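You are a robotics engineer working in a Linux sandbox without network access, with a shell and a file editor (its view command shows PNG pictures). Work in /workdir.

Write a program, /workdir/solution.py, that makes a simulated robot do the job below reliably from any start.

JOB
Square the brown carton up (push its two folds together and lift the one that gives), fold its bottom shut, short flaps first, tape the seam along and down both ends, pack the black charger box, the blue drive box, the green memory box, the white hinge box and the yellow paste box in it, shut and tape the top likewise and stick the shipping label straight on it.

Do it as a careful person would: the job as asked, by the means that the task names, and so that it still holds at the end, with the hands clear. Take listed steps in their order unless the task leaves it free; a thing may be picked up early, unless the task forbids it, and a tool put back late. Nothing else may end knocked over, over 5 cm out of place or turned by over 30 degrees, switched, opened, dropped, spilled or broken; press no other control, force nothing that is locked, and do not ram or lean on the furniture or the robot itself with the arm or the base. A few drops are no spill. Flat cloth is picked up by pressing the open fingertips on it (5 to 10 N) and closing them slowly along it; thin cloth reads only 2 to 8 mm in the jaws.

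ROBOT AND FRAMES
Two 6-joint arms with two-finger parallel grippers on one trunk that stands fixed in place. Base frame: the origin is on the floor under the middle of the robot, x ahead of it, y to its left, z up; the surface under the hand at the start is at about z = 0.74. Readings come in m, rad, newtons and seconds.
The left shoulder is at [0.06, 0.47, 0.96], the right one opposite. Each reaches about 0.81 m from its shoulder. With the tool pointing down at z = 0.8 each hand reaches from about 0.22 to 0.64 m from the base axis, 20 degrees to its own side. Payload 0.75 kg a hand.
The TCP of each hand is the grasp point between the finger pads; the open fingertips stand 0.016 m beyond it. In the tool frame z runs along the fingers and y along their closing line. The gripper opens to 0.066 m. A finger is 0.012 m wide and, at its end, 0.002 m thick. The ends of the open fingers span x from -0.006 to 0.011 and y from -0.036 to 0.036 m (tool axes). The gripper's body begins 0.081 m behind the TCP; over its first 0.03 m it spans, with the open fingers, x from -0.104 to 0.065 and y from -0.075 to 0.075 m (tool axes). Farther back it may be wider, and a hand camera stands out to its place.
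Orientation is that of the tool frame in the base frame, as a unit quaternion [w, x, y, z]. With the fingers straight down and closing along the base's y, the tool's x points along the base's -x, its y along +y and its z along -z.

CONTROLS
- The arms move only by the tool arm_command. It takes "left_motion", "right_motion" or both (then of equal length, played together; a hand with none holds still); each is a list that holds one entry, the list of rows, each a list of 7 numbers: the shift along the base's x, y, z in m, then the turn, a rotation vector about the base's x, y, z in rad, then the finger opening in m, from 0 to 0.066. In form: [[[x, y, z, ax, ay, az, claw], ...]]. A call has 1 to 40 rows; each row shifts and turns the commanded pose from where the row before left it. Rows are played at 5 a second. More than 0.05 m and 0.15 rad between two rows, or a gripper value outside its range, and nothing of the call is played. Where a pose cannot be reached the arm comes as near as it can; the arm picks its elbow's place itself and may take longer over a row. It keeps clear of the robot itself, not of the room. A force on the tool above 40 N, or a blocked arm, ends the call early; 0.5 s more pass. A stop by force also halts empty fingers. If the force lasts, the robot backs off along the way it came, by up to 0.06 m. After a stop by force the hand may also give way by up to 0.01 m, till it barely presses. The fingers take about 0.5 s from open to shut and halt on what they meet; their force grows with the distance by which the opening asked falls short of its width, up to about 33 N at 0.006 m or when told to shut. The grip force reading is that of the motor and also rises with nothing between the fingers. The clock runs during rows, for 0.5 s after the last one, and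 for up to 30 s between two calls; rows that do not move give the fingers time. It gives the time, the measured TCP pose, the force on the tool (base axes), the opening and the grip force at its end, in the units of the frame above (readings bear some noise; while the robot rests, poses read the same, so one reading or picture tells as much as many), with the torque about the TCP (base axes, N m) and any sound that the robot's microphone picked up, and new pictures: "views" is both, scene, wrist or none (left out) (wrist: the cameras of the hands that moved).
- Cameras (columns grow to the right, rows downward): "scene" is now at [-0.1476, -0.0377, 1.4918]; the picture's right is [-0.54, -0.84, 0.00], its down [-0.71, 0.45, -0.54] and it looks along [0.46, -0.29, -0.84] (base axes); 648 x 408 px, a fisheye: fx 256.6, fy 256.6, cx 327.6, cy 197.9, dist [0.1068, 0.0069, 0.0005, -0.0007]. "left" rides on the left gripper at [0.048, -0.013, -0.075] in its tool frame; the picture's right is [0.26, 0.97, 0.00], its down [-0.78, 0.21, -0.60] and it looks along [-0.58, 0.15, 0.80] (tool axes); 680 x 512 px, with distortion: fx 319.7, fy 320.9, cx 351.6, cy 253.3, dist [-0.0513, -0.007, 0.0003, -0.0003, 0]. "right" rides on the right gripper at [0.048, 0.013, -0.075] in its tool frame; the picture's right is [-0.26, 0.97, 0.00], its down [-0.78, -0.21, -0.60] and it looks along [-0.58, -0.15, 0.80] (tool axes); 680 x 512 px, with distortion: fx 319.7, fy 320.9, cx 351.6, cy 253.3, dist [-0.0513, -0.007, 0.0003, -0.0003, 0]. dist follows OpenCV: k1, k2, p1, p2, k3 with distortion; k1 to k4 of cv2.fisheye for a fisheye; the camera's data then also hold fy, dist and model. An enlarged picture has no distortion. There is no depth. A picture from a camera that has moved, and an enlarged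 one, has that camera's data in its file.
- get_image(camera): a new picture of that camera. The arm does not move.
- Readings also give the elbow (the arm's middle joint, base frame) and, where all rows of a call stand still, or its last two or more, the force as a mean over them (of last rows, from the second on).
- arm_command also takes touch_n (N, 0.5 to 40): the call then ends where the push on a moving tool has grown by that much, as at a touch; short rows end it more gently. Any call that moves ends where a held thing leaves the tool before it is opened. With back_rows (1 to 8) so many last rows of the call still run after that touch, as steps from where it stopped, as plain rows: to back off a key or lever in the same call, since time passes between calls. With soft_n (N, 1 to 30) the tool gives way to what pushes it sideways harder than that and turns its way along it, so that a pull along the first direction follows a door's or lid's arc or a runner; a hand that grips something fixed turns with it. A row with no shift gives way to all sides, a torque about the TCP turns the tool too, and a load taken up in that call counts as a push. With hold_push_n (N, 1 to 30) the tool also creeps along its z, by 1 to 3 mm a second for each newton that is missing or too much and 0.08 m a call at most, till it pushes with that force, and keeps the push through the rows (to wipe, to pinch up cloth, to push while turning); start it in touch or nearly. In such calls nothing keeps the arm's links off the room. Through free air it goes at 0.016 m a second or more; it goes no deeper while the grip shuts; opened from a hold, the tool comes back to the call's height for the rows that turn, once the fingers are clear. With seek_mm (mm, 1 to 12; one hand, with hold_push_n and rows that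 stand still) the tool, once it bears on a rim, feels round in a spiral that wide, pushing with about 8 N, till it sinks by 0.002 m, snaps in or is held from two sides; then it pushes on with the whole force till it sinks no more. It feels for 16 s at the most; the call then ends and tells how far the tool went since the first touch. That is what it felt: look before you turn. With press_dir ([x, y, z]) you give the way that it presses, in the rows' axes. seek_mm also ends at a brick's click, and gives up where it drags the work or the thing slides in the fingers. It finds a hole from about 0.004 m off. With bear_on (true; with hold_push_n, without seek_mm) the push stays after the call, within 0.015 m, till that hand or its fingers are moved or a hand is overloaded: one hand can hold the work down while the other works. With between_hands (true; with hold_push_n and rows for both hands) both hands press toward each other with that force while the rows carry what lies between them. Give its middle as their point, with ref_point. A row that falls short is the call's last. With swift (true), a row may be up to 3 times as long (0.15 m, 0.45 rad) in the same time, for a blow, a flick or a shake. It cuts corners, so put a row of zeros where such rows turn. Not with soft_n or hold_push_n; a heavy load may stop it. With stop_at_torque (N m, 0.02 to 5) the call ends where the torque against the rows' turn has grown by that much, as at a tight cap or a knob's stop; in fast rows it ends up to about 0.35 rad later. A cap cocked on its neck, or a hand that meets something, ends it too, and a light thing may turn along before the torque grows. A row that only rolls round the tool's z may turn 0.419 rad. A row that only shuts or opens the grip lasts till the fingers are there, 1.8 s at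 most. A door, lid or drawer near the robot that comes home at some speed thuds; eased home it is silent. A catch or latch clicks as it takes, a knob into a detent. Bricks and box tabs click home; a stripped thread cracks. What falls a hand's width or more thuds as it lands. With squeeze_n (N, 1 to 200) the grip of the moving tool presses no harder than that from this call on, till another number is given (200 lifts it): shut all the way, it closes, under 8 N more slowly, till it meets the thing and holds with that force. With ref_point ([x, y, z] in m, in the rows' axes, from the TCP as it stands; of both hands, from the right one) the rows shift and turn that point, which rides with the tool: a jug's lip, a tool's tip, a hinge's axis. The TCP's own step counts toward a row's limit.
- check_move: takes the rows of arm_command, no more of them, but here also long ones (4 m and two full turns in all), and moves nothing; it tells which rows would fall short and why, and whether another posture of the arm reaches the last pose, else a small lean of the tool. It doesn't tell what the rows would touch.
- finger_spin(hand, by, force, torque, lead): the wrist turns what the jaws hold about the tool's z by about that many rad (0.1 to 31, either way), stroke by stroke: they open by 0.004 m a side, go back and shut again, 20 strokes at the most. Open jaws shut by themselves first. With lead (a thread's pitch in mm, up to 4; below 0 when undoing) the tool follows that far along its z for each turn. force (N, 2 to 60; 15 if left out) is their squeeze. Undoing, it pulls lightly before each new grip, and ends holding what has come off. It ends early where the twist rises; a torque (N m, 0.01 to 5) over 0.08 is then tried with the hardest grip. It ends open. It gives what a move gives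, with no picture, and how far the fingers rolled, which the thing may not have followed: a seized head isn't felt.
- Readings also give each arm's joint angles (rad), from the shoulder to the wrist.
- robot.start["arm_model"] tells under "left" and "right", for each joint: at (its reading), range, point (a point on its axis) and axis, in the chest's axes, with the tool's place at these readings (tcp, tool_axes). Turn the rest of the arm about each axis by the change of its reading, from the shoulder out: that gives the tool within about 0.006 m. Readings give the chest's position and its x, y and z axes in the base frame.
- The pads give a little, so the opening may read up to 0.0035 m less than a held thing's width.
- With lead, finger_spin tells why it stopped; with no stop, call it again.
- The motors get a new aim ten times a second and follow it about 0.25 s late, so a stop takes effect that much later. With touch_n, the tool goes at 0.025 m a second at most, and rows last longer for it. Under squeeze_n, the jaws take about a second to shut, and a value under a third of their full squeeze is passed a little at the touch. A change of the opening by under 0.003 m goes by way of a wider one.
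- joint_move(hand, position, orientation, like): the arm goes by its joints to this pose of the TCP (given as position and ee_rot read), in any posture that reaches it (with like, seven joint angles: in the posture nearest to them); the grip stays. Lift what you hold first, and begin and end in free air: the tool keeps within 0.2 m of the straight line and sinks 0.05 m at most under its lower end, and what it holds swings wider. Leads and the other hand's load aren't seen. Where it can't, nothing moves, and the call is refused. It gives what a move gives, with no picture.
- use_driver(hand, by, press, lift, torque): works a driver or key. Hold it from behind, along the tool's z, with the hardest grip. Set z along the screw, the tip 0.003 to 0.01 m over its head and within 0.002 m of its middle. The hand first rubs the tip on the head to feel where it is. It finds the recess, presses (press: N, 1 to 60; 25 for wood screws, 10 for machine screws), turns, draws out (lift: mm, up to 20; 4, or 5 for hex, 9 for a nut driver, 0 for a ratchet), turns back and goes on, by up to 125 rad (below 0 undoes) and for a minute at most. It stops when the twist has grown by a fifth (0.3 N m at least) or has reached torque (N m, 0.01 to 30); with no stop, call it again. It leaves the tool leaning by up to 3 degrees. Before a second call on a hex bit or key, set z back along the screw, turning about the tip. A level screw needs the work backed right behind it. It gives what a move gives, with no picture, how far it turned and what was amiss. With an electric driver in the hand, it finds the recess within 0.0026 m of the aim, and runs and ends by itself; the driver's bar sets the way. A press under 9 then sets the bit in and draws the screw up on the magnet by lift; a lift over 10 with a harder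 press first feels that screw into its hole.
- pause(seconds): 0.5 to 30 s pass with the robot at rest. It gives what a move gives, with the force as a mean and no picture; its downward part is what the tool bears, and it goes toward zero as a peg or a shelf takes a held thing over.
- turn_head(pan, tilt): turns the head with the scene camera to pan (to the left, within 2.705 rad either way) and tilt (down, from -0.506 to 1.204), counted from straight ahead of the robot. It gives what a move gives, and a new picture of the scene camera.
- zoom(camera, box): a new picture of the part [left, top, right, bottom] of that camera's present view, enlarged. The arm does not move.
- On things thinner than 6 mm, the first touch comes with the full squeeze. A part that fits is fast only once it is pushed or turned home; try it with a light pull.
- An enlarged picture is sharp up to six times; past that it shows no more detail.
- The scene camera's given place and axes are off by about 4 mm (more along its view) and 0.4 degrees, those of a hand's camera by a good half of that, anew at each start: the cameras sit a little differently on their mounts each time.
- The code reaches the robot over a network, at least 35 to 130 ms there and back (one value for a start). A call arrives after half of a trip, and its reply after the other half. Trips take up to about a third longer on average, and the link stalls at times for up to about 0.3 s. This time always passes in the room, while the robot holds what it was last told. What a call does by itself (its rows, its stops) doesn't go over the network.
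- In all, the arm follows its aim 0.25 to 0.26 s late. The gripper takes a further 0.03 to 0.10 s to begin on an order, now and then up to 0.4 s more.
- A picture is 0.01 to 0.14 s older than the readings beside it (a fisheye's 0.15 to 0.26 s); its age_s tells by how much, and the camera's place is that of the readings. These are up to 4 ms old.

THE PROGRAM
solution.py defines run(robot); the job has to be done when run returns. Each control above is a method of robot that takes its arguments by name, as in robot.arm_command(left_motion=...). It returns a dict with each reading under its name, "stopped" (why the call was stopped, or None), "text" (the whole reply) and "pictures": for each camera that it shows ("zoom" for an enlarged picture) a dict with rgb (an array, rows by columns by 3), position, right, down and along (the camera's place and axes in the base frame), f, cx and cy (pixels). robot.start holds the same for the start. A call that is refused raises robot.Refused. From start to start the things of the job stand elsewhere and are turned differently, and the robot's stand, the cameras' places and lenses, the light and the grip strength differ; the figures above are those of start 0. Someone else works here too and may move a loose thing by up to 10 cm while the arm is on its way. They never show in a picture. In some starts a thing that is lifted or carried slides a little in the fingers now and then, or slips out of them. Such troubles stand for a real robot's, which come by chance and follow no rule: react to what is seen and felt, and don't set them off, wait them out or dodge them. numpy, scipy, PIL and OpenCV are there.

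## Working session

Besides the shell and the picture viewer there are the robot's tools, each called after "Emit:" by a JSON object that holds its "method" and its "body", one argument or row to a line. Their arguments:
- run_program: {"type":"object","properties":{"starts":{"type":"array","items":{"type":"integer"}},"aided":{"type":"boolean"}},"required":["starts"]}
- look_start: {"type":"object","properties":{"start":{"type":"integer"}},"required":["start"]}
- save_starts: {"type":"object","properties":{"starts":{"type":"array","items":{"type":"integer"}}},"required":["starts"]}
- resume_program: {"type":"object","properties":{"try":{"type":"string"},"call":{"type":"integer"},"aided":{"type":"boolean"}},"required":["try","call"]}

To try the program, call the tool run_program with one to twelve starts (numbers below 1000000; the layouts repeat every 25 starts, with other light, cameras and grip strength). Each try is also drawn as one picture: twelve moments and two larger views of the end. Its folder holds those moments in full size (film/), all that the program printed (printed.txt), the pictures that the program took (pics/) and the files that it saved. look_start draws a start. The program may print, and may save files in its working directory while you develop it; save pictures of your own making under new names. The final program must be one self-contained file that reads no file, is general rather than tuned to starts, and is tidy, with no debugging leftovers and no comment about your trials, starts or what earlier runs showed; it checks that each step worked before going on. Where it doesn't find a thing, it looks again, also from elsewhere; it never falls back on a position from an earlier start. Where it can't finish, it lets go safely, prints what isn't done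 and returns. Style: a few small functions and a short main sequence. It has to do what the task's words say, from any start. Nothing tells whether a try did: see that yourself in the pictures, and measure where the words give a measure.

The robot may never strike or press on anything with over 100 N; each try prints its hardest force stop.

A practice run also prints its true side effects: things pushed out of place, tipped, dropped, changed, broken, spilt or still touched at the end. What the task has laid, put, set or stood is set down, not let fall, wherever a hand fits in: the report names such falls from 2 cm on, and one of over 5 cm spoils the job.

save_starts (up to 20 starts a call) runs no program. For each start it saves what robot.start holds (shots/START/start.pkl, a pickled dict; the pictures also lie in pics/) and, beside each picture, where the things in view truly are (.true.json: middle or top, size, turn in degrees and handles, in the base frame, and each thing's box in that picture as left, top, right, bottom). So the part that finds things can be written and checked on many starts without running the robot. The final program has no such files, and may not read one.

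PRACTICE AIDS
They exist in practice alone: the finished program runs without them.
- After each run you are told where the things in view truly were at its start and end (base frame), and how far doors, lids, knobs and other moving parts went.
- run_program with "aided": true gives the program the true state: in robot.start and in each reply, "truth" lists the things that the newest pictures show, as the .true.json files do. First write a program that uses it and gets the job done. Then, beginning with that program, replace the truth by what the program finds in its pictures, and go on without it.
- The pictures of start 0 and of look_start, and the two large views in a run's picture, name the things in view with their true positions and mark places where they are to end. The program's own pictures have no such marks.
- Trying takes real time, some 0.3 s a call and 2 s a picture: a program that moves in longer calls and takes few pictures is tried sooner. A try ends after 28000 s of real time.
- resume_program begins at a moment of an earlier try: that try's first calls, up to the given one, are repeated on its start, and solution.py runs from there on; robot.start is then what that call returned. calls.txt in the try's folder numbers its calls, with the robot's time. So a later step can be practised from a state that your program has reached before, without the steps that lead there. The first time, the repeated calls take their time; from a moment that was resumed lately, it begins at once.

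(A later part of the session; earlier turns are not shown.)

```bash
cd /workdir && cat src/10_geometry.py src/20_robot.py
```

```text
import collections
import itertools

import cv2
import numpy as np
from scipy import ndimage, optimize, sparse, spatial
from scipy.spatial.transform import Rotation

cv2.setNumThreads(1)

DEG = np.pi / 180
X, Y, Z = np.eye(3)
TABLE = 0.74
OPEN = 0.066
TIP = 0.016
HANDS = ("left", "right")


class Failed(Exception):
    """A step could not be done."""


# ---------------------------------------------------------------- geometry

def unit(v):
    v = np.asarray(v, float)
    return v / np.linalg.norm(v, axis=-1, keepdims=True)


def turn(vector):
    """Rotation matrices of rotation vectors."""
    vector = np.array(vector, float)
    return Rotation.from_rotvec(vector.reshape(-1, 3)).as_matrix().reshape(vector.shape + (3,))


def turn_vector(matrix):
    return Rotation.from_matrix(np.array(matrix).reshape(-1, 3, 3)).as_rotvec().reshape(matrix.shape[:-1])


def pose(position=(0, 0, 0), rotation=np.eye(3)):
    result = np.zeros(np.broadcast_shapes(np.shape(position)[:-1], rotation.shape[:-2]) + (4, 4))
    result[..., :3, :3], result[..., :3, 3], result[..., 3, 3] = rotation, position, 1
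    return result


def level(x, y, z, angle):
    """An upright frame, turned by an angle."""
    return pose([x, y, z], turn(angle * Z))


def inverse(frame):
    return pose(-frame[:3, :3].T @ frame[:3, 3], frame[:3, :3].T)


def place(frame, points):
    """Points given in a frame, or in each of many, in that frame's parent."""
    moved = np.asarray(points, float) @ frame[..., :3, :3].swapaxes(-1, -2)
    return moved + (frame[..., None, :3, 3] if np.ndim(points) > 1 else frame[..., :3, 3])


def shifted(frame, shift):
    return pose(frame[:3, 3] + shift, frame[:3, :3])


def turned(frame, vector, about):
    rotation = turn(vector)
    return pose(about + rotation @ (frame[:3, 3] - about), rotation @ frame[:3, :3])


def gap(a, b):
    """Shift and turn that lead from pose a to pose b."""
    return np.concatenate([b[..., :3, 3] - a[..., :3, 3], turn_vector(b[..., :3, :3] @ a[..., :3, :3].swapaxes(-1, -2))], -1)


def nudged(frame, step):
    return pose(frame[..., :3, 3] + step[..., :3], turn(step[..., 3:]) @ frame[..., :3, :3])


def aim(along, closing):
    """Tool axes with the fingers along one direction, closing as nearly as can be along another."""
    z = unit(along)
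    x = unit(np.cross(closing, z))
    return np.c_[x, np.cross(z, x), z]


def fingertips(point, axes, aside=0.0):
    """The tool pose with the fingers' end at a point, or that place on its end which lies so far along the closing line."""
    return pose(point - axes @ [0, aside, TIP], axes)


def heading(angle):
    return np.array([np.cos(angle), np.sin(angle), 0.0])


def bearing(v):
    return np.arctan2(v[..., 1], v[..., 0])


def wrap(angle, period=2 * np.pi):
    return (angle + period / 2) % period - period / 2


def lattice(low, high, counts):
    """Points that fill a box evenly."""
    return np.array(list(itertools.product(*map(np.linspace, low, high, counts))))


def block(centre, half):
    """Corners of a box."""
    return lattice(np.subtract(centre, half), np.add(centre, half), (2, 2, 2))


class Solid:
    """A box with its frame at its middle."""

    def __init__(self, frame, half):
        self.frame, self.half = frame, np.array(half, float)

    @property
    def middle(self):
        return self.frame[:3, 3]

    @property
    def corners(self):
        return place(self.frame, block(0, self.half))

    def distance(self, points):
        beyond = np.abs(place(inverse(self.frame), points)) - self.half
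        return np.linalg.norm(np.maximum(beyond, 0), axis=-1) + np.minimum(beyond.max(-1), 0)


class View:
    """A picture with its lens and its camera's pose."""

    def __init__(self, picture):
        self.rgb = np.ascontiguousarray(picture["rgb"])
        self.model = picture.get("model")
        self.dist = np.array(picture["dist"], float) if self.model else np.zeros(5)
        self.focal = np.array([picture["f"], picture.get("fy", picture["f"])], float)
        self.centre = np.array([picture["cx"], picture["cy"]], float)
        axes = Rotation.from_matrix(np.c_[picture["right"], picture["down"], picture["along"]])
        self.told = pose(picture["position"], axes.as_matrix())
        self.pose = self.told

    @property
    def eye(self):
        return self.pose[:3, 3]

    def pixels(self, points):
        local = place(inverse(self.pose), points)
        flat = local[..., :2] / np.maximum(local[..., 2:], 1e-3)
        r2, k = (flat ** 2).sum(-1, keepdims=True) + 1e-12, self.dist
        if self.model == "fisheye":
            a = np.arctan(np.sqrt(r2))
            flat = flat * a * (1 + k[0] * a ** 2 + k[1] * a ** 4 + k[2] * a ** 6 + k[3] * a ** 8) / np.sqrt(r2)
        else:
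            r2 = np.minimum(r2, 3.0)
            flat = flat * (1 + k[0] * r2 + k[1] * r2 ** 2)
        return flat * self.focal + self.centre

    def slopes(self, pixels):
        """Undistorted picture coordinates at unit depth."""
        flat = ((np.asarray(pixels, float) - self.centre) / self.focal).reshape(-1, 1, 2)
        undo = cv2.fisheye.undistortPoints if self.model == "fisheye" else cv2.undistortPoints
        return undo(flat, np.eye(3), self.dist).reshape(np.shape(pixels))

    def rays(self, pixels):
        flat = self.slopes(pixels)
        return unit(np.concatenate([flat, np.ones_like(flat[..., :1])], -1) @ self.pose[:3, :3].T)

    def at_height(self, pixels, height):
        rays = self.rays(pixels)
        return self.eye + rays * (height - self.eye[2]) / rays[..., 2:]

    def shows(self, points, margin=2):
        pixels = self.pixels(points)
        inside = (pixels > margin) & (pixels < np.array(self.rgb.shape[1::-1]) - 1 - margin)
        return inside.all(-1) & (place(inverse(self.pose), points)[..., 2] > 0.02)

    def sample(self, points, image=None):
        """The picture's values at a two-dimensional array of points."""
        pixels = self.pixels(points).astype(np.float32)
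        return cv2.remap(self.rgb if image is None else image, pixels, None, cv2.INTER_LINEAR)


# ---------------------------------------------------------------- arms and cameras

JOINTS = [0, 1, 3, 4, 5, 6]
UPPER_ARM, FOREARM, HAND = np.array([0.0595, 0, 0.3]), 0.3, 0.2
LINK_MASSES = (0.8, 0.6, 0.9)
# Spread of an arm's errors: joint offsets, sag of shoulder and elbow, then the camera's seat.
ARM_ERRORS = np.r_[np.array([1.5, 1.5, 1.5, 3, 3, 3, 0.2, 0.2, 1.0]) * DEG, [0.0025] * 3, [0.25 * DEG] * 3]
HEAD_ERRORS = np.r_[0.003, 0.003, 0.005, [0.35 * DEG] * 3]
# How far a joint gives per N m, and how far friction holds it back, idle and per N m.
GIVE = np.array([14.5, 3.0, 2.7, 11.0, 8.0, 25.0]) / 1000
DRAG = np.array([[4.2, 2.0, 5.8, 1.8, 1.2, 4.5], [0.0, 1.5, 0.6, 0.0, 0.0, 0.0]]) / 1000
# Points on the gripper's rail, its two cameras, its motor and one finger, in the tool frame.
GRIPPER = np.vstack([lattice([-0.03, -0.075, -0.11], [0.03, 0.075, -0.081], (3, 7, 2)),
                     lattice([0.03, -0.03, -0.10], [0.065, 0.03, -0.062], (2, 3, 2)),
                     lattice([-0.104, -0.025, -0.135], [-0.05, 0.025, -0.081], (3, 3, 3)),
                     lattice([-0.03, -0.035, -0.19], [0.03, 0.035, -0.135], (2, 3, 3))])
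FINGER = np.vstack([lattice([-w, 0, z], [w, t, z], (2, 2, 1)) for w, t, z in
                    ((0.006, 0.002, TIP), (0.011, 0.006, 0), (0.018, 0.011, -0.02), (0.025, 0.018, -0.05))])

Aim = collections.namedtuple("Aim", "pose opening push", defaults=(None, None, None))
Plan = collections.namedtuple("Plan", "score arm choice run postures opening")


class Arm:
    """One arm's kinematics, its calibration and what it was last told."""

    def __init__(self, name, start):
        model = start["arm_model"][name]
        self.name = name
        self.side = 1 if name == "left" else -1
        self.limits = np.array(model["range"])[JOINTS].T
        self.shoulder = np.array(model["point"][1]) + start["chest position"]
        self.errors = np.zeros(len(ARM_ERRORS))
        self.read(start)
        self.carry()
        self.opening, self.push = OPEN, np.zeros(3)
        self.command, self.goal, self.plan, self.trend = self.reading, self.pose, self.joints, np.zeros(6)

    def read(self, reply):
        w, x, y, z = reply[self.name + "_ee_rot"]
        self.reading = pose(reply[self.name + "_position"], Rotation.from_quat([x, y, z, w]).as_matrix())
        self.joints = self.solve(self.reading, np.array(reply[self.name + "_joint angles"])[JOINTS])[0]
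        self.width = reply[self.name + "_width"]
        self.force = np.array(reply[self.name + "_force"])

    def carry(self, points=np.zeros((0, 3)), weight=0.0, middle=0 * Z, contact=TIP * Z):
        """Note what the hand holds: its outline, its weight and where it bears on the work, in the tool frame."""
        self.carried, self.load, self.contact = points, (weight, middle), contact

    def chain(self, joints):
        """Tool pose, and each joint's point and axis, at these angles."""
        roll = -self.side * Z
        own_axes = np.array([roll, Y, Y, roll, Y, roll])
        turns = turn(own_axes * joints[..., None])
        rotation, point, points, axes = np.eye(3), self.shoulder + 0 * joints[..., :3], [], []
        for k, link in enumerate((0 * Z, UPPER_ARM, FOREARM * Z, 0 * Z, 0 * Z, HAND * Z)):
            rotation = rotation @ turns[..., k, :, :]
            points.append(point)
            axes.append(rotation @ own_axes[k])
            point = point + rotation @ link
        return pose(point, rotation), np.stack(points, -2), np.stack(axes, -2)

    def solve(self, target, near):
        """The joint angles for a tool pose that are nearest to the given ones, and how much reach is to spare."""
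        wrist = place(target, -HAND * Z) - self.shoulder
        reach, swing = np.linalg.norm(wrist, axis=-1), bearing(wrist)
        upper, offset = np.linalg.norm(UPPER_ARM), np.arctan2(UPPER_ARM[0], UPPER_ARM[2])
        bend = np.arccos(np.clip((reach ** 2 - upper ** 2 - FOREARM ** 2) / (2 * upper * FOREARM), -1, 1))
        lean = np.arccos(wrist[..., 2] / reach) - np.arctan2(FOREARM * np.sin(bend), upper + FOREARM * np.cos(bend))
        rest = turn(-Y * (lean + bend)[..., None]) @ turn(-Z * swing[..., None]) @ target[..., :3, :3]
        joints = np.stack([-self.side * swing, lean - offset, bend + offset, -self.side * bearing(rest[..., 2]),
                           np.arccos(np.clip(rest[..., 2, 2], -1, 1)),
                           -self.side * np.arctan2(rest[..., 2, 1], -rest[..., 2, 0])], -1)
        one, other = wrap(joints - near), wrap(flipped(joints) - near)
        return near + np.where((one ** 2 - other ** 2).sum(-1, keepdims=True) < 0, one, other), upper + FOREARM - reach

    def weight(self, joints):
        """The torque of the arm's own weight on each joint."""
        tool, points, axes = self.chain(joints)
        centres = [points[..., 1:3, :].mean(-2), points[..., 2:4, :].mean(-2), place(tool, -0.11 * Z)]
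        return sum(-9.81 * mass * np.cross(axes, centre[..., None, :] - points)[..., 2] * (np.arange(6) <= last)
                   for mass, centre, last in zip(LINK_MASSES, centres, (1, 2, 5)))

    def twist(self, joints, errors):
        """How far each joint truly stands from its reading."""
        sag = (self.weight(joints) - [0, 6, 3, 0, 0, 0]) * [0, errors[6], errors[7], 0, 0, 0]
        return errors[:6] + sag + joints * [0, errors[8], 0, 0, 0, 0]

    def true_pose(self, joints, errors=None):
        return self.chain(joints + self.twist(joints, self.errors if errors is None else errors))[0]

    @property
    def pose(self):
        return self.true_pose(self.joints)

    def camera_pose(self, view, errors):
        return self.true_pose(view.joints, errors) @ view.seat @ pose(errors[9:12], turn(errors[12:]))

    def posture(self, target, near):
        """The joint readings with which the tool truly is at the target, and how much reach is to spare."""
        actual, spare = self.solve(target, near + self.errors[:6])
        return actual - self.twist(actual - self.errors[:6], self.errors), spare

    def follow(self, runs, onward):
        """The postures along runs of poses, for each way to begin them, and each one's least margin in rad."""
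        first = wrap(self.posture(runs[:, 0], self.plan)[0])
        postures, margin = [first[None] if onward else np.array([first, wrap(flipped(first))])], np.inf
        for targets in runs.swapaxes(0, 1):
            joints, spare = self.posture(targets, postures[-1])
            inside = np.minimum(joints - self.limits[0], self.limits[1] - joints).min(-1)
            margin = np.minimum(margin, np.minimum(np.minimum(inside, 15 * spare - 0.05), 0.8 - np.abs(joints - postures[-1]).max(-1)))
            postures.append(joints)
        return np.stack(postures[1:], -2), margin

    def outline(self, joints, opening):
        """Points along the links, on the gripper's body, and on the fingers and their load."""
        tool, points, _ = self.chain(joints + self.errors[:6])
        links = np.concatenate([np.linspace(points[..., 1, :], points[..., 2, :], 6, axis=-2)[..., 2:, :],
                                np.linspace(points[..., 2, :], points[..., 3, :], 9, axis=-2)[..., 1:, :]], -2)
        finger = FINGER + opening / 2 * Y
        ends = place(tool, np.vstack([finger, finger * [1, -1, 1], self.carried]))
        return links.reshape(-1, 3), place(tool, GRIPPER).reshape(-1, 3), ends.reshape(-1, 3)

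    def row(self, aim):
        """The next row toward an aim, allowing for calibration, sag, friction and the wanted push."""
        joints, _ = self.posture(aim.pose, self.plan)
        self.trend = np.clip(self.trend + (joints - self.plan) / 0.002, -1, 1)
        tool, points, axes = self.chain(joints)
        torque = self.weight(joints)
        for force, point in ((-self.load[0] * Z, self.load[1]), (-aim.push, self.contact)):
            torque += (axes * np.cross(place(tool, point) - points, force)).sum(1)
        lead = self.trend * (DRAG[0] + DRAG[1] * np.abs(torque)) - GIVE * torque
        step = gap(self.command, self.chain(joints + lead)[0])
        step /= max(1, np.linalg.norm(step[:3]) / 0.049, np.linalg.norm(step[3:]) / 0.148)
        self.command, self.plan = nudged(self.command, step), joints
        self.goal, self.opening, self.push = aim
        return np.r_[step, np.clip(aim.opening, 0, OPEN)].tolist()


def flipped(joints):
    """The other posture of the wrist that gives the same tool pose."""
    return joints * [1, 1, 1, 1, -1, 1] + [0, 0, 0, np.pi, 0, np.pi]


def as_aim(target):
    return target if isinstance(target, Aim) else Aim(target)


def densified(runs):
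    """Runs of poses with so many put between that no step is long."""
    steps = gap(runs[:, :-1], runs[:, 1:])
    lengths = np.maximum(np.linalg.norm(steps[..., :3], axis=-1) / 0.04, np.linalg.norm(steps[..., 3:], axis=-1) / 0.2)
    between = [nudged(runs[:, k], steps[:, k] * share) for k, length in enumerate(lengths.max(0))
               for share in np.linspace(0, 1, int(length) + 2)[1:]]
    return np.stack([runs[:, 0]] + between, 1)


def thinned(aims, begin):
    """Those of a path's aims that lie about a row apart."""
    kept = []
    for aim, following in zip(aims, aims[1:]):
        step = gap(kept[-1].pose if kept else begin, following.pose)
        if np.linalg.norm(step[:3]) > 0.048 or np.linalg.norm(step[3:]) > 0.144:
            kept.append(aim)
    return kept + aims[-1:]


class Rig:
    """The robot, moved and read in true coordinates, and the solids that it knows of."""

    def __init__(self, robot):
        self.robot = robot
        self.left, self.right = (Arm(name, robot.start) for name in HANDS)
        self.arms = (self.left, self.right)
        self.head_errors = np.zeros(6)
        self.heard = ""
        self.world = {"table": Solid(pose([0.6, 0, TABLE - 0.05]), [0.5, 1.5, 0.05]),
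                      "trunk": Solid(pose([-0.1, 0, 0.6]), [0.275, 0.65, 0.24]),
                      "mast": Solid(pose([-0.25, 0, 1.2]), [0.12, 0.12, 0.5])}

    def other(self, arm):
        return self.right if arm is self.left else self.left

    def call(self, control, **arguments):
        reply = getattr(self.robot, control)(**arguments)
        self.heard += "".join(line for line in reply["text"].splitlines() if line.startswith("heard"))
        if "left_position" in reply:
            for arm in self.arms:
                arm.read(reply)
        return reply

    def move(self, paths, speed=0.2, spin=0.6, rest=1, **options):
        """Play {arm: [pose or Aim, ...]} together."""
        tracks = {arm: [Aim(arm.goal, arm.opening, arm.push)] for arm in paths}
        for stage in zip(*paths.values()):
            begins = [track[-1] for track in tracks.values()]
            ends = [Aim(*(old if new is None else new for old, new in zip(begin, as_aim(end)))) for begin, end in zip(begins, stage)]
            gaps = [gap(begin.pose, end.pose) for begin, end in zip(begins, ends)]
            seconds = max(max(np.linalg.norm(g[:3]) / speed, np.linalg.norm(g[3:]) / spin,
                              np.linalg.norm(end.push - begin.push) / 15) for g, begin, end in zip(gaps, begins, ends))
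            count = max(1, int(np.ceil(5 * seconds - 0.05)))
            for track, begin, end, g in zip(tracks.values(), begins, ends, gaps):
                track += [Aim(nudged(begin.pose, g * s), *(a + (b - a) * s for a, b in zip(begin[1:], end[1:])))
                          for s in np.arange(1, count + 1) / count]
        tracks = {arm: track[1:] + track[-1:] * rest for arm, track in tracks.items()}
        total = len(next(iter(tracks.values())))
        for part in np.array_split(np.arange(total), -(-total // 40)):
            motions = {arm.name + "_motion": [[arm.row(track[k]) for k in part]] for arm, track in tracks.items()}
            reply = self.call("arm_command", **motions, **options)
            if reply["stopped"] or "out of reach" in reply["text"]:
                for arm in paths:
                    self.sync(arm)
                raise Failed(f"a move was cut short ({reply['stopped'] or 'out of reach'})")

    def sync(self, arm):
        """Tell the arm to stay where it is, so that the robot's commanded pose is the one kept here."""
        arm.command, arm.plan, arm.trend = arm.reading, arm.joints, np.zeros(6)
        arm.row(Aim(arm.pose, arm.opening, np.zeros(3)))
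        x, y, z, w = Rotation.from_matrix(arm.command[:3, :3]).as_quat()
        self.call("joint_move", hand=arm.name, position=arm.command[:3, 3].tolist(), orientation=[w, x, y, z],
                  like=np.insert(arm.joints, 2, 0).tolist())

    def grip(self, arm, opening, **options):
        self.move({arm: [Aim(opening=opening)]}, rest=3, **options)

    def room(self, points, ignore=()):
        """How far each point is from the nearest solid."""
        return np.min([solid.distance(points) for name, solid in self.world.items() if name not in ignore], axis=0)

    def clearance(self, arm, postures, opening, touch=(), beside=None):
        """How far the arm keeps from the other arm and from all solids, but for those that its fingers may touch."""
        other = self.other(arm)
        links, body, ends = arm.outline(postures, opening)
        theirs = other.outline(*((beside.postures, beside.opening) if beside else (other.plan, other.opening)))
        gaps = [self.room(links).min() - 0.04, self.room(body).min(), self.room(ends, touch).min()]
        for points, radius in ((theirs[0], 0.045), (np.vstack(theirs[1:]), 0.008)):
            tree = spatial.cKDTree(points)
            gaps += [tree.query(mine, distance_upper_bound=0.14)[0].min() - radius - own
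                     for mine, own in ((links, 0.04), (np.vstack([body, ends]), 0))]
        return min(gaps)

    def plan(self, arm, make, opening, touch=(), beside=None, onward=False, **choices):
        """Of the runs that make gives for all choices, each listed best first, the one with the most to spare."""
        ranks = list(itertools.product(*(range(len(values)) for values in choices.values())))
        picks = [{name: values[k] for (name, values), k in zip(choices.items(), rank)} for rank in ranks]
        runs = [[as_aim(target) for target in make(**pick)] for pick in picks]
        poses = np.array([[arm.goal] * onward + [aim.pose for aim in run if aim.pose is not None] for run in runs])
        postures, margins = arm.follow(densified(poses), onward)
        cost = 0.05 * np.array([sum(rank) for rank in ranks]) + 0.04 * np.abs(postures[:, :, 0] - arm.plan).max(-1)
        merit = lambda spare, cost: np.where(spare < 0, spare - cost / 100, np.minimum(spare, 1) / (1 + cost))
        hopes, best = merit(margins / 0.25, cost), Plan(-np.inf, *[None] * 5)
        for wrist, k in zip(*np.unravel_index(np.argsort(-hopes, axis=None), hopes.shape)):
            if hopes[wrist, k] <= best.score or hopes[wrist, k] < 0 and best.arm:
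                break
            spare = min(margins[wrist, k] / 0.25, self.clearance(arm, postures[wrist, k], opening, touch, beside) / 0.025)
            if merit(spare, cost[wrist, k]) > best.score:
                best = Plan(float(merit(spare, cost[wrist, k])), arm, picks[k], runs[k], postures[wrist, k], opening)
        note("plan", make.__qualname__, arm.name, best.score, best.choice)
        return best

    def find_way(self, arm, goal, opening):
        """Postures that lead to the goal clear of everything, by way of one or two others if need be."""
        chance, best = np.random.default_rng(0), (-np.inf, None)
        clear = lambda postures: self.clearance(arm, np.array(postures), max(opening, arm.opening))
        wanted = min(0.025, clear([arm.plan, goal]) - 0.003)
        for trial in range(400):
            shares = np.sort(chance.random(0 if trial == 0 else 1 + trial % 2))
            spread = min(1, 0.15 + trial / 100) * np.array([0.5, 0.4, 0.4, 0.6, 0.5, 0.5])
            stops = [np.clip(arm.plan + (goal - arm.plan) * share + spread * (chance.normal(size=6) - [0, 1, 0, 0, 0, 0]),
                             arm.limits[0] + 0.1, arm.limits[1] - 0.1) for share in shares]
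            if stops and clear(stops) < 0.03:
                continue
            way = np.vstack([np.linspace(a, b, 2 + int(np.abs(b - a).max() / 0.08))[1:]
                             for a, b in zip([arm.plan] + stops, stops + [goal])])
            best = max(best, (clear(way), way), key=lambda entry: entry[0])
            if best[0] >= wanted:
                break
        note("way", arm.name, trial, best[0], wanted)
        if best[0] < wanted - 0.015:
            raise Failed(f"the {arm.name} arm finds no clear way")
        return best[1]

    def travel(self, arm, goal, opening):
        """Bring the arm through free air to a posture."""
        way = [Aim(target, opening) for target in arm.true_pose(self.find_way(arm, goal, opening))]
        self.move({arm: thinned(way, arm.goal)}, speed=0.24, spin=0.72)

    def enter(self, *plans):
        """Bring the arms to where their plans begin."""
        for plan in plans:
            if plan.score < 0:
                raise Failed(f"the {plan.arm.name} arm cannot get at its work")
        for plan in plans:
            self.travel(plan.arm, plan.postures[0], plan.opening if not len(plan.arm.carried) else plan.arm.opening)

    def play(self, plans, part, **options):
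        """Play a slice of the plans' runs together."""
        self.move({plan.arm: plan.run[part] for plan in plans}, **options)

    def look(self, arm):
        """A picture of a hand's camera, at its true pose."""
        view = View(self.call("get_image", camera=arm.name)["pictures"][arm.name])
        view.arm, view.joints, view.seat = arm, arm.joints, inverse(arm.reading) @ view.told
        view.pose = arm.camera_pose(view, arm.errors)
        return view

    def turn_head(self, pan, tilt):
        self.overview = View(self.call("turn_head", pan=pan, tilt=tilt)["pictures"]["scene"])
        return self.overview

    def survey(self, points):
        """An enlarged picture of the head's camera that holds these points, at its true pose."""
        pixels = self.overview.pixels(points).reshape(-1, 2)
        middle, half = (pixels.max(0) + pixels.min(0)) / 2, np.ptp(pixels, axis=0).max() / 2
        size = np.array(self.overview.rgb.shape[1::-1])
        box = np.r_[np.maximum(middle - half, 0), np.minimum(middle + half, size)]
        view = View(self.call("zoom", camera="scene", box=[int(v) for v in box])["pictures"]["zoom"])
        view.arm = None
        view.pose = view.told @ pose(self.head_errors[:3], turn(self.head_errors[3:]))
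        return view
```

```bash
cd /workdir && cat src/30_calibrate.py src/40_things.py src/60_carton.py
```

```text
# ---------------------------------------------------------------- calibration

PARKED = np.array([-0.1, -0.35, 1.75, 0.0, 1.55, -0.1])
LOOKOUTS = np.array([[0.94, -0.2, 1.97, -0.29, 0.85, 0.66], [0.89, -0.19, 2.4, -1.22, 0.74, 0.26],
                     [1.12, 0.06, 1.59, -0.66, 1.46, -0.99], [0.84, 0.7, 0.89, -0.47, 1.7, 0.22],
                     [0.9, 0.3, 1.4, 0.1, 1.0, 1.4], [0.53, -0.06, 2.3, 1.15, 0.55, -0.34],
                     [-0.25, -0.06, 2.25, 0.99, 1.17, -1.14], [-0.45, -0.54, 2.31, 0.84, 1.6, -0.82]])


def joint_path(arm, joints, steps=8):
    """Poses that lead the arm straight through its joint space to these angles."""
    return [arm.true_pose(q) for q in np.linspace(arm.plan, joints, steps + 1)[1:]]


def parked(arm):
    return Plan(1, arm, {}, [], PARKED[None], OPEN)


def park(rig, *arms):
    for arm in arms:
        rig.travel(arm, PARKED, OPEN)


def find_tracks(views):
    """Marks seen in several pictures: rows of (mark, picture), their slopes, and the marks' rough places."""
    sift, found = cv2.SIFT_create(nfeatures=900, contrastThreshold=0.02), []
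    for view in views:
        grey = cv2.cvtColor(view.rgb, cv2.COLOR_RGB2GRAY)
        keys, codes = sift.detectAndCompute(grey, None)
        pixels = np.array([key.pt for key in keys]) - 0.25
        found.append((view.slopes(pixels), view.rays(pixels), np.sqrt(codes / codes.sum(1, keepdims=True))))
    first = np.cumsum([0] + [len(f[0]) for f in found])
    links = []
    for i, j in itertools.combinations(range(len(views)), 2):
        if not (views[i].arm or views[j].arm):
            continue
        distance = 2 - 2 * found[i][2] @ found[j][2].T
        nearest = np.partition(distance, 1, axis=1)
        a = np.flatnonzero(nearest[:, 0] < 0.55 * nearest[:, 1])
        b = distance[a].argmin(1)
        normal = unit(np.cross(found[i][1][a], views[j].eye - views[i].eye))
        likely = np.abs((normal * found[j][1][b]).sum(1)) < 0.2
        likely &= np.linalg.norm(found[i][0][a] - found[j][0][b], axis=1) > 0.01
        a, b = a[likely], b[likely]
        if len(a) >= 12:
            _, good = cv2.findEssentialMat(found[i][0][a], found[j][0][b], np.eye(3), cv2.RANSAC, 0.99, 0.003, 300)
            if good is not None and good.sum() >= 10:
                links += list(np.c_[a + first[i], b + first[j]][good.ravel() > 0])
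    graph = sparse.coo_matrix((np.ones(len(links)), np.transpose(links)), shape=(first[-1],) * 2)
    groups = sparse.csgraph.connected_components(graph, directed=False)[1]
    owner = np.repeat(np.arange(len(views)), np.diff(first))
    slopes, rays = (np.vstack([f[k] for f in found]) for k in (0, 1))
    eyes = np.array([view.eye for view in views])
    rows, marks = [], []
    for group in np.flatnonzero(np.bincount(groups) >= 3):
        keys = np.flatnonzero(groups == group)
        across = np.eye(3) - rays[keys, :, None] * rays[keys, None, :]
        mark = np.linalg.lstsq(across.sum(0), np.einsum("nij,nj->i", across, eyes[owner[keys]]), rcond=None)[0]
        if len(set(owner[keys])) == len(keys) and 0.15 < mark[0] < 1 and 0.65 < mark[2] < 1.1:
            rows += [(len(marks), owner[key], key) for key in keys]
            marks.append(mark)
    rows = np.array(rows)
    return rows[:, :2], slopes[rows[:, 2]], np.array(marks)


def camera_poses(rig, views, errors):
    left, right, head = np.split(errors, [len(ARM_ERRORS), 2 * len(ARM_ERRORS)])
    return np.array([v.arm.camera_pose(v, left if v.arm.side > 0 else right) if v.arm
                     else v.told @ pose(head[:3], turn(head[3:])) for v in views])


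def adjust_bundle(rig, views):
    """The errors of both arms and the head that make all pictures agree, and the share of marks that fit."""
    rows, slopes, marks = find_tracks(views)
    mark, owner = rows.T
    spread = np.r_[ARM_ERRORS, ARM_ERRORS, HEAD_ERRORS]
    focal = np.array([min(view.focal[0], 600) for view in views])[owner, None]
    errors = np.zeros(len(spread))
    for count, tolerance in enumerate(np.r_[np.geomspace(30, 0.6, 10), [0.6] * 4]):
        cameras = camera_poses(rig, views, errors * spread)
        if count % 5 == 0:
            pull = np.array([[gap(a, b) / 0.01 for a, b in zip(cameras, camera_poses(rig, views, (errors + step) * spread))]
                             for step in 0.01 * np.eye(len(spread))]).transpose(1, 2, 0)
        offset, axes = marks[mark] - cameras[owner, :3, 3], cameras[owner, :3, :3]
        local = np.einsum("nij,ni->nj", axes, offset)
        miss = (local[:, :2] / local[:, 2:] - slopes) * focal
        weight = 1 / np.sqrt(1 + (miss ** 2).sum(1, keepdims=True) / tolerance ** 2)
        lens = np.concatenate([np.tile(np.eye(2), (len(mark), 1, 1)), -(local[:, :2] / local[:, 2:])[:, :, None]], 2)
        by_mark = lens @ axes.transpose(0, 2, 1) * (weight * focal / local[:, 2:])[:, :, None]
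        by_error = np.concatenate([-by_mark, np.cross(by_mark, offset[:, None])], 2) @ pull[owner]
        both = np.concatenate([by_mark, by_error, (miss * weight)[:, :, None]], 2)
        sums = np.zeros((len(marks), 3, both.shape[2]))
        np.add.at(sums, mark, by_mark.transpose(0, 2, 1) @ both)
        solved = np.linalg.solve(sums[:, :, :3] + 10 * np.eye(3), sums[:, :, 3:])
        flat = both[:, :, 3:].reshape(2 * len(mark), -1)
        system = flat.T @ flat - np.einsum("nij,nik->jk", sums[:, :, 3:], solved)
        step = -np.linalg.solve(system[:-1, :-1] + np.eye(len(spread)), system[:-1, -1] + errors)
        errors += step
        marks -= solved[:, :, -1] + solved[:, :, :-1] @ step
    fits = np.linalg.norm(miss, axis=1) < 1.5
    note("bundle", len(marks), np.bincount(owner[fits], minlength=len(views)), np.median(np.linalg.norm(miss, axis=1)), errors,
         np.sqrt(np.diag(np.linalg.inv(system[:-1, :-1] + np.eye(len(spread))))))
    return errors * spread, fits.mean()


def calibrate(rig):
    """Learn how far the arms and the head truly stand from their readings."""
    rig.move({arm: [shifted(arm.goal, max(0, 1.0 - arm.goal[2, 3]) * Z)] for arm in rig.arms})
    for arm in rig.arms:
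        rig.sync(arm)
    views = []
    for left, right in zip(LOOKOUTS[::-1], LOOKOUTS):
        rig.move({rig.left: joint_path(rig.left, left), rig.right: joint_path(rig.right, right)},
                 speed=0.24, spin=0.7, rest=3)
        views += [rig.look(arm) for arm in rig.arms]
    rig.move({arm: joint_path(arm, PARKED) for arm in rig.arms}, speed=0.24, spin=0.7)
    rig.turn_head(-0.1, 0.85)
    views += [rig.survey(block([x, y, 0.8], [0.1, 0.15, 0.06])) for x, y in
              ((0.7, -0.25), (0.7, 0.05), (0.65, 0.4), (0.45, 0.3), (0.48, 0.05))]
    keep("calibration", views)
    errors, share = adjust_bundle(rig, views)
    if share < 0.6:
        raise Failed("the cameras' pictures do not agree")
    rig.left.errors, rig.right.errors, rig.head_errors = np.split(errors, [len(ARM_ERRORS), 2 * len(ARM_ERRORS)])
    for arm in rig.arms:
        arm.goal = arm.true_pose(arm.plan)


# ---------------------------------------------------------------- the things of the job

CARD, FLAP = 0.0035, 0.091
LENGTH, BREADTH, DEPTH = 0.24, 0.18, 0.101
BODY = np.array([BREADTH / 2 + CARD, LENGTH / 2 + CARD, DEPTH / 2])
BOXES = {"blue drive box": (0.105, 0.052, 0.022), "green memory box": (0.095, 0.042, 0.019),
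         "black charger box": (0.1, 0.055, 0.036), "white hinge box": (0.085, 0.05, 0.028),
         "yellow paste box": (0.11, 0.032, 0.022)}
LABEL, FEEDER = np.array([0.12, 0.091]), np.array([0.118, 0.12, 0.075])
# The tape gun as it lies on its side, x from handle to roller: the middles and sizes of its parts.
ROLLER, ROLLER_RADIUS = np.array([0.139, -0.052, 0.029]), 0.0125
ROLL, ROLL_RADIUS = np.array([0.035, 0.009, 0.029]), 0.055
HANDLE, HANDLE_HALF = np.array([-0.087, -0.016, 0.029]), np.array([0.065, 0.011, 0.017])
GUN_WEIGHT = 4.5


class Carton:
    """The squared carton: the spot under its middle (y along it, to the left) and how often it has been tumbled."""

    def __init__(self, spot):
        self.spot, self.tumbles = spot, 0
        self.beyond = {"bottom": FLAP, "top": FLAP}

    def height(self, tumbles):
        """The height of its middle after so many quarter turns, the first of which brings the bottom up."""
        return (BODY[0], BODY[2] + FLAP, BODY[0], BODY[2] + CARD)[tumbles]

    @property
    def body(self):
        """The frame at its middle, with z toward its bottom."""
        return self.spot @ pose(self.height(self.tumbles) * Z, turn((self.tumbles - 1) * np.pi / 2 * Y))

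    @property
    def lid(self):
        """The level frame between the hinges of the upper long flaps."""
        return shifted(self.spot, (self.height(self.tumbles) + BODY[2]) * Z)

    @property
    def upper(self):
        return "bottom" if self.tumbles < 2 else "top"

    def distance(self, points):
        bottom, top = self.beyond["bottom"], self.beyond["top"]
        return Solid(self.body @ pose((bottom - top) / 2 * Z), BODY + (bottom + top) / 2 * Z).distance(points)


class Gun:
    """The tape gun where it lies."""

    def __init__(self, frame):
        self.frame = frame

    def distance(self, points):
        local = place(inverse(self.frame), points)
        rounds = [np.maximum(np.linalg.norm((local - middle)[..., :2], axis=-1) - radius, local[..., 2] - 0.06)
                  for middle, radius in ((ROLL, ROLL_RADIUS), (ROLLER - [0.015, -0.008, 0], 0.03))]
        return np.min(rounds + [Solid(pose(HANDLE), HANDLE_HALF).distance(local)], axis=0)


def ring(middle, radius, count=12):
    """Points round a level circle."""
    angles = np.arange(count) * 2 * np.pi / count
    return middle + radius * np.c_[np.cos(angles), np.sin(angles), 0 * angles]


GUN_OUTLINE = np.vstack([ring(middle + side * 0.027 * Z, radius, count) for side in (-1, 1) for middle, radius, count in
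                         ((ROLL, ROLL_RADIUS, 12), (ROLLER, ROLLER_RADIUS, 6))] + [lattice(HANDLE - HANDLE_HALF, HANDLE + HANDLE_HALF, (5, 2, 2))])


# ---------------------------------------------------------------- squaring, tumbling and folding the carton

def slanted(tilt, toward, closing):
    """Tool axes that point down, and by so many degrees toward a level direction."""
    return aim(np.sin(tilt * DEG) * toward - np.cos(tilt * DEG) * Z, closing)


def at_left_fold(flat, tilt, swing, roll, along, out=0.0, up=0.0012):
    axes = turn(swing * DEG * Z) @ slanted(tilt, -Y, roll * Y)
    return flat @ fingertips([along, LENGTH / 2 + out, up], axes, roll * 0.002)


def at_right_fold(flat, tilt, swing, roll, along, angle=2, out=0.0, up=0.0):
    """The pose with one finger on the right fold, the wall under it raised to an angle."""
    wall, normal = turn(-angle * DEG * X) @ -Y, turn(-angle * DEG * X) @ Z
    inset = np.interp(angle, [30, 90], [0, 1]) * (CARD * normal + np.interp(angle, [90, 135], [0.004, 0.009]) * wall)
    point = [along, -LENGTH / 2, 0.0027 + up] + (BREADTH + out) * wall - inset
    return flat @ fingertips(point, turn(swing * DEG * Z) @ slanted(tilt, Y, roll * Y), -roll * 0.015)


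def plan_squaring(rig, flat):
    """Where along the folds, and how, both hands can bear on them."""
    def left_run(**grasp):
        return [at_left_fold(flat, **grasp, out=out, up=up) for out, up in ((0.02, 0.09), (0.01, 0.012), (0, 0.002))]

    def right_run(**grasp):
        return ([at_right_fold(flat, **grasp, out=0.007, up=up) for up in (0.09, 0)]
                + [at_right_fold(flat, **grasp, angle=angle) for angle in (2, 45, 90, 135)])

    options = []
    for along in (0, -0.02, 0.02, -0.035):
        common = dict(touch=("table", "carton"), roll=(1, -1), along=(along,), swing=(0, 12, -12, 24, -24))
        options.append([rig.plan(rig.left, left_run, 0.004, tilt=(36, 42, 30), **common),
                        rig.plan(rig.right, right_run, 0.03, tilt=(22, 17), **common)])
    return max(options, key=lambda plans: min(plan.score for plan in plans) - 3 * abs(plans[0].choice["along"]))


def feel_table(rig, poses):
    """Touch the table with each hand at these poses; tell how much higher than reckoned it is there."""
    rig.move({arm: [shifted(low, 0.012 * Z)] for arm, low in poses.items()}, rest=0)
    rig.move({arm: [shifted(low, -0.009 * Z)] for arm, low in poses.items()}, speed=0.03, rest=3)
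    return [arm.pose[2, 3] - low[2, 3] for arm, low in poses.items()]


def raise_fold(rig, flat, plans, slide):
    """Push the two folds together, lift the right one till the walls stand, and slide the tube to the right."""
    left, right = (plan.choice for plan in plans)
    rig.enter(*plans)
    lifts = feel_table(rig, {rig.left: at_left_fold(flat, **left, out=0.01, up=0),
                             rig.right: at_right_fold(flat, **right, out=0.007, up=-0.009)})

    def stage(angle, slid=0.0):
        frame, wall = flat @ pose(-slid * Y), turn(-angle * DEG * X) @ -Y
        push = -np.interp(angle, [15, 40], [16, 12]) * wall + 4 * min(angle / 52, 1) * np.cross(wall, X)
        counter = -push[1] * np.interp(angle, [50, 80], [1, 0.3]) * Y
        return (Aim(at_left_fold(shifted(frame, lifts[0] * Z), **left), None, flat[:3, :3] @ counter),
                Aim(at_right_fold(shifted(frame, lifts[1] * Z), **right, angle=angle), None, flat[:3, :3] @ push))

    rig.move({arm: [shifted(arm.goal, (aim.pose - arm.goal)[2, 3] * Z), aim.pose, aim] for arm, aim in zip(rig.arms, stage(2))},
             speed=0.03, rest=2)
    rig.move(dict(zip(rig.arms, zip(*(stage(angle) for angle in range(5, 81, 5))))), speed=0.07, rest=2)
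    return flat @ pose(-slide * Y)


def set_creases(rig, flat, grasp, begin, seconds):
    """Fold the tube well past square and hold it there, so that it springs back to square."""
    def stage(angle, force, out=0.0):
        push = force * (np.interp(angle, [90, 125], [0.35, 0]) * Y - Z)
        return Aim(at_right_fold(flat, **grasp, angle=angle, out=out), None, flat[:3, :3] @ push)

    rig.move({rig.right: [stage(angle, 11) for angle in np.linspace(begin, 135, 11)]}, speed=0.1)
    rig.call("pause", seconds=seconds)
    rig.move({rig.right: [stage(angle, 4) for angle in range(130, 89, -5)] + [stage(84, 0), stage(78, 0, 0.035)]}, speed=0.12)


def square_up(rig, flat):
    plans = plan_squaring(rig, flat)
    flat = raise_fold(rig, flat, plans, 0.0)
    rig.move({rig.left: [Aim(at_left_fold(flat, **plans[0].choice, out=out, up=up), None, 0 * Z)
                         for out, up in ((0.005, 0.004), (0.03, 0.1), (0.16, 0.2))]})
    set_creases(rig, flat, plans[1].choice, 85, 16)
    rig.world["carton"] = Carton(flat)
    return rig.world["carton"]


def tumble(rig, carton, spot):
    """Clasp the carton by its end walls, give it a quarter turn away from the robot and set it down on a spot.

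    The left hand's open fingers turn it; the right hand's shut fingers are its pivot."""
    begin = shifted(carton.spot, carton.height(carton.tumbles) * Z)
    end = shifted(spot, carton.height(carton.tumbles + 1) * Z)
    above = [shifted(frame, (TABLE + 0.215 - frame[2, 3]) * Z) for frame in (begin, end)]
    # Each stage: where the carton's middle is, how far it has turned, the squeeze, and how far off the fingers are.
    stages = ([(shifted(begin, 0.04 * Z), 0, 0, 0.045), (begin, 0, 0, 0.02), (begin, 0, 1, 0), (begin, 0, 7, 0)]
              + [(nudged(above[0], gap(*above) * share), share, 7, 0) for share in np.linspace(0, 1, 7)]
              + [(shifted(end, 0.02 * Z), 1, 7, 0), (end, 1, 7, 0), (end, 1, 0, 0), (end, 1, 0, 0.025), (shifted(end, 0.04 * Z), 1, 0, 0.04)])
    grasp = 0.02 * Z if carton.tumbles % 2 == 0 else 0 * Z

    def clasp(side, axes):
        spins = [turn(share * np.pi / 2 * Y) for _, share, _, _ in stages]
        return [Aim(frame @ fingertips(spin @ grasp + side * (BODY[1] + off) * Y, axes(spin)), None, -side * force * frame[:3, 1])
                for (frame, _, force, off), spin in zip(stages, spins)]

    def pivot(lean, round_):
        return clasp(-1, lambda spin: turn(round_ * DEG * Y) @ slanted(90 - lean, Y, -X))

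    def turner(lean):
        return clasp(1, lambda spin: spin @ aim(X * np.sin(lean * DEG) - Y * np.cos(lean * DEG), Z))

    solid = rig.world.pop("carton")
    plans = [rig.plan(rig.right, pivot, 0.0, lean=(35, 43, 25), round_=(-45, -20, -70, 0))]
    plans.append(rig.plan(rig.left, turner, 0.06, beside=plans[0], lean=(25, 33, 15, 42, 5, -10)))
    rig.world["carton"] = solid
    rig.enter(*plans)
    for part, speed in ((np.s_[1:2], 0.15), (np.s_[2:4], 0.04), (np.s_[4:-4], 0.14), (np.s_[-4:-2], 0.04), (np.s_[-2:], 0.1)):
        rig.play(plans, part, speed=speed)
    carton.spot, carton.tumbles = spot, carton.tumbles + 1


def on_flap(hinge, outward, angle, reach, off=0.0):
    """A point on the outer face of a flap that is folded by an angle, and that face's normal."""
    along = Z * np.cos(angle * DEG) - outward * np.sin(angle * DEG)
    normal = outward * np.cos(angle * DEG) + Z * np.sin(angle * DEG)
    return hinge + reach * along + (CARD + off) * normal, normal


def fold_short_flaps(rig, carton, angle):
    """Fold both short flaps so far in that they spring back to level; the open jaws straddle the end walls."""
    lid, plans = carton.lid, []
    carton.beyond[carton.upper] = -0.09
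    for arm in rig.arms[::-1]:
        def run(tilt, lean, roll):
            outward = arm.side * Y
            axes = slanted(tilt, -outward, roll * outward) @ turn(lean * DEG * Y)

            def at(fold, force, off=0.0):
                point, normal = on_flap(outward * LENGTH / 2 - CARD * Z, outward, fold, 0.05, off + 0.002 * (fold < 60))
                return Aim(lid @ fingertips(point, axes, -roll * OPEN / 2), None, -force * lid[:3, :3] @ normal)

            folds = np.linspace(0, angle, 11)
            return ([shifted(at(0, 0, 0.04).pose, 0.03 * Z), at(0, 0, 0.012)]
                    + [at(fold, np.interp(fold, [0, 30, 150], [0, 2, 6.5])) for fold in folds]
                    + [at(fold, force) for fold, force in ((125, 3), (105, 1), (85, 0))] + [at(85, 0).pose @ pose(-0.15 * Z)])

        plans.append(rig.plan(arm, run, OPEN, beside=plans[0] if plans else None, touch=("carton",),
                              tilt=(24, 28), lean=(0, 12, -12), roll=(1, -1)))
    carton.beyond[carton.upper] = FLAP
    rig.enter(*plans)
    rig.play(plans, np.s_[1:2])
    rig.play(plans, np.s_[2:-4], speed=0.05)
    rig.call("pause", seconds=20)
    snap(rig, "short", block(lid[:3, 3], [0.14, 0.16, 0.1]))
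    rig.play(plans, np.s_[-4:], speed=0.08)


def fold_long_flaps(rig, carton):
    """Fold both long flaps down at once, the left hand on the far one; they spring back half way."""
    lid, plans = carton.lid, []
    carton.beyond[carton.upper] = 0.0
    for arm in rig.arms[::-1]:
        def run(tilt, swing):
            outward = arm.side * X
            toward = heading(swing * DEG - (np.pi / 2 + 0.35 if arm is rig.left else 0))
            axes = slanted(tilt, toward, np.cross(Z, toward))

            def at(fold, force, off=0.0):
                point, normal = on_flap(outward * BREADTH / 2 + 0.075 * Y, outward, fold, 0.068, off + 0.003)
                return Aim(lid @ fingertips(point, axes), None, -force * lid[:3, :3] @ normal)

            return ([shifted(at(0, 0, 0.025).pose, 0.04 * Z), at(0, 0, 0.012)]
                    + [at(fold, fold / 13) for fold in range(0, 91, 15)] + [at(70, 2), at(50, 0), at(45, 0, 0.01).pose @ pose(-0.07 * Z)])

        plans.append(rig.plan(arm, run, 0.0, beside=plans[0] if plans else None, touch=("carton",),
                              tilt=(42, 35, 52, 62), swing=(0, 20, -20, 40)))
    carton.beyond[carton.upper] = FLAP
    rig.enter(*plans)
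    rig.play(plans, np.s_[1:2])
    for k in (2,4,5,6): rig.play(plans, np.s_[k:k+1+(k==2)], speed=0.05)
    rig.play(plans, np.s_[7:-3], speed=0.05)
    rig.call("pause", seconds=8)
    snap(rig, "long", block(lid[:3, 3], [0.14, 0.16, 0.1]))
    rig.play(plans, np.s_[-3:], speed=0.08)
    carton.beyond[carton.upper] = 0.06
```

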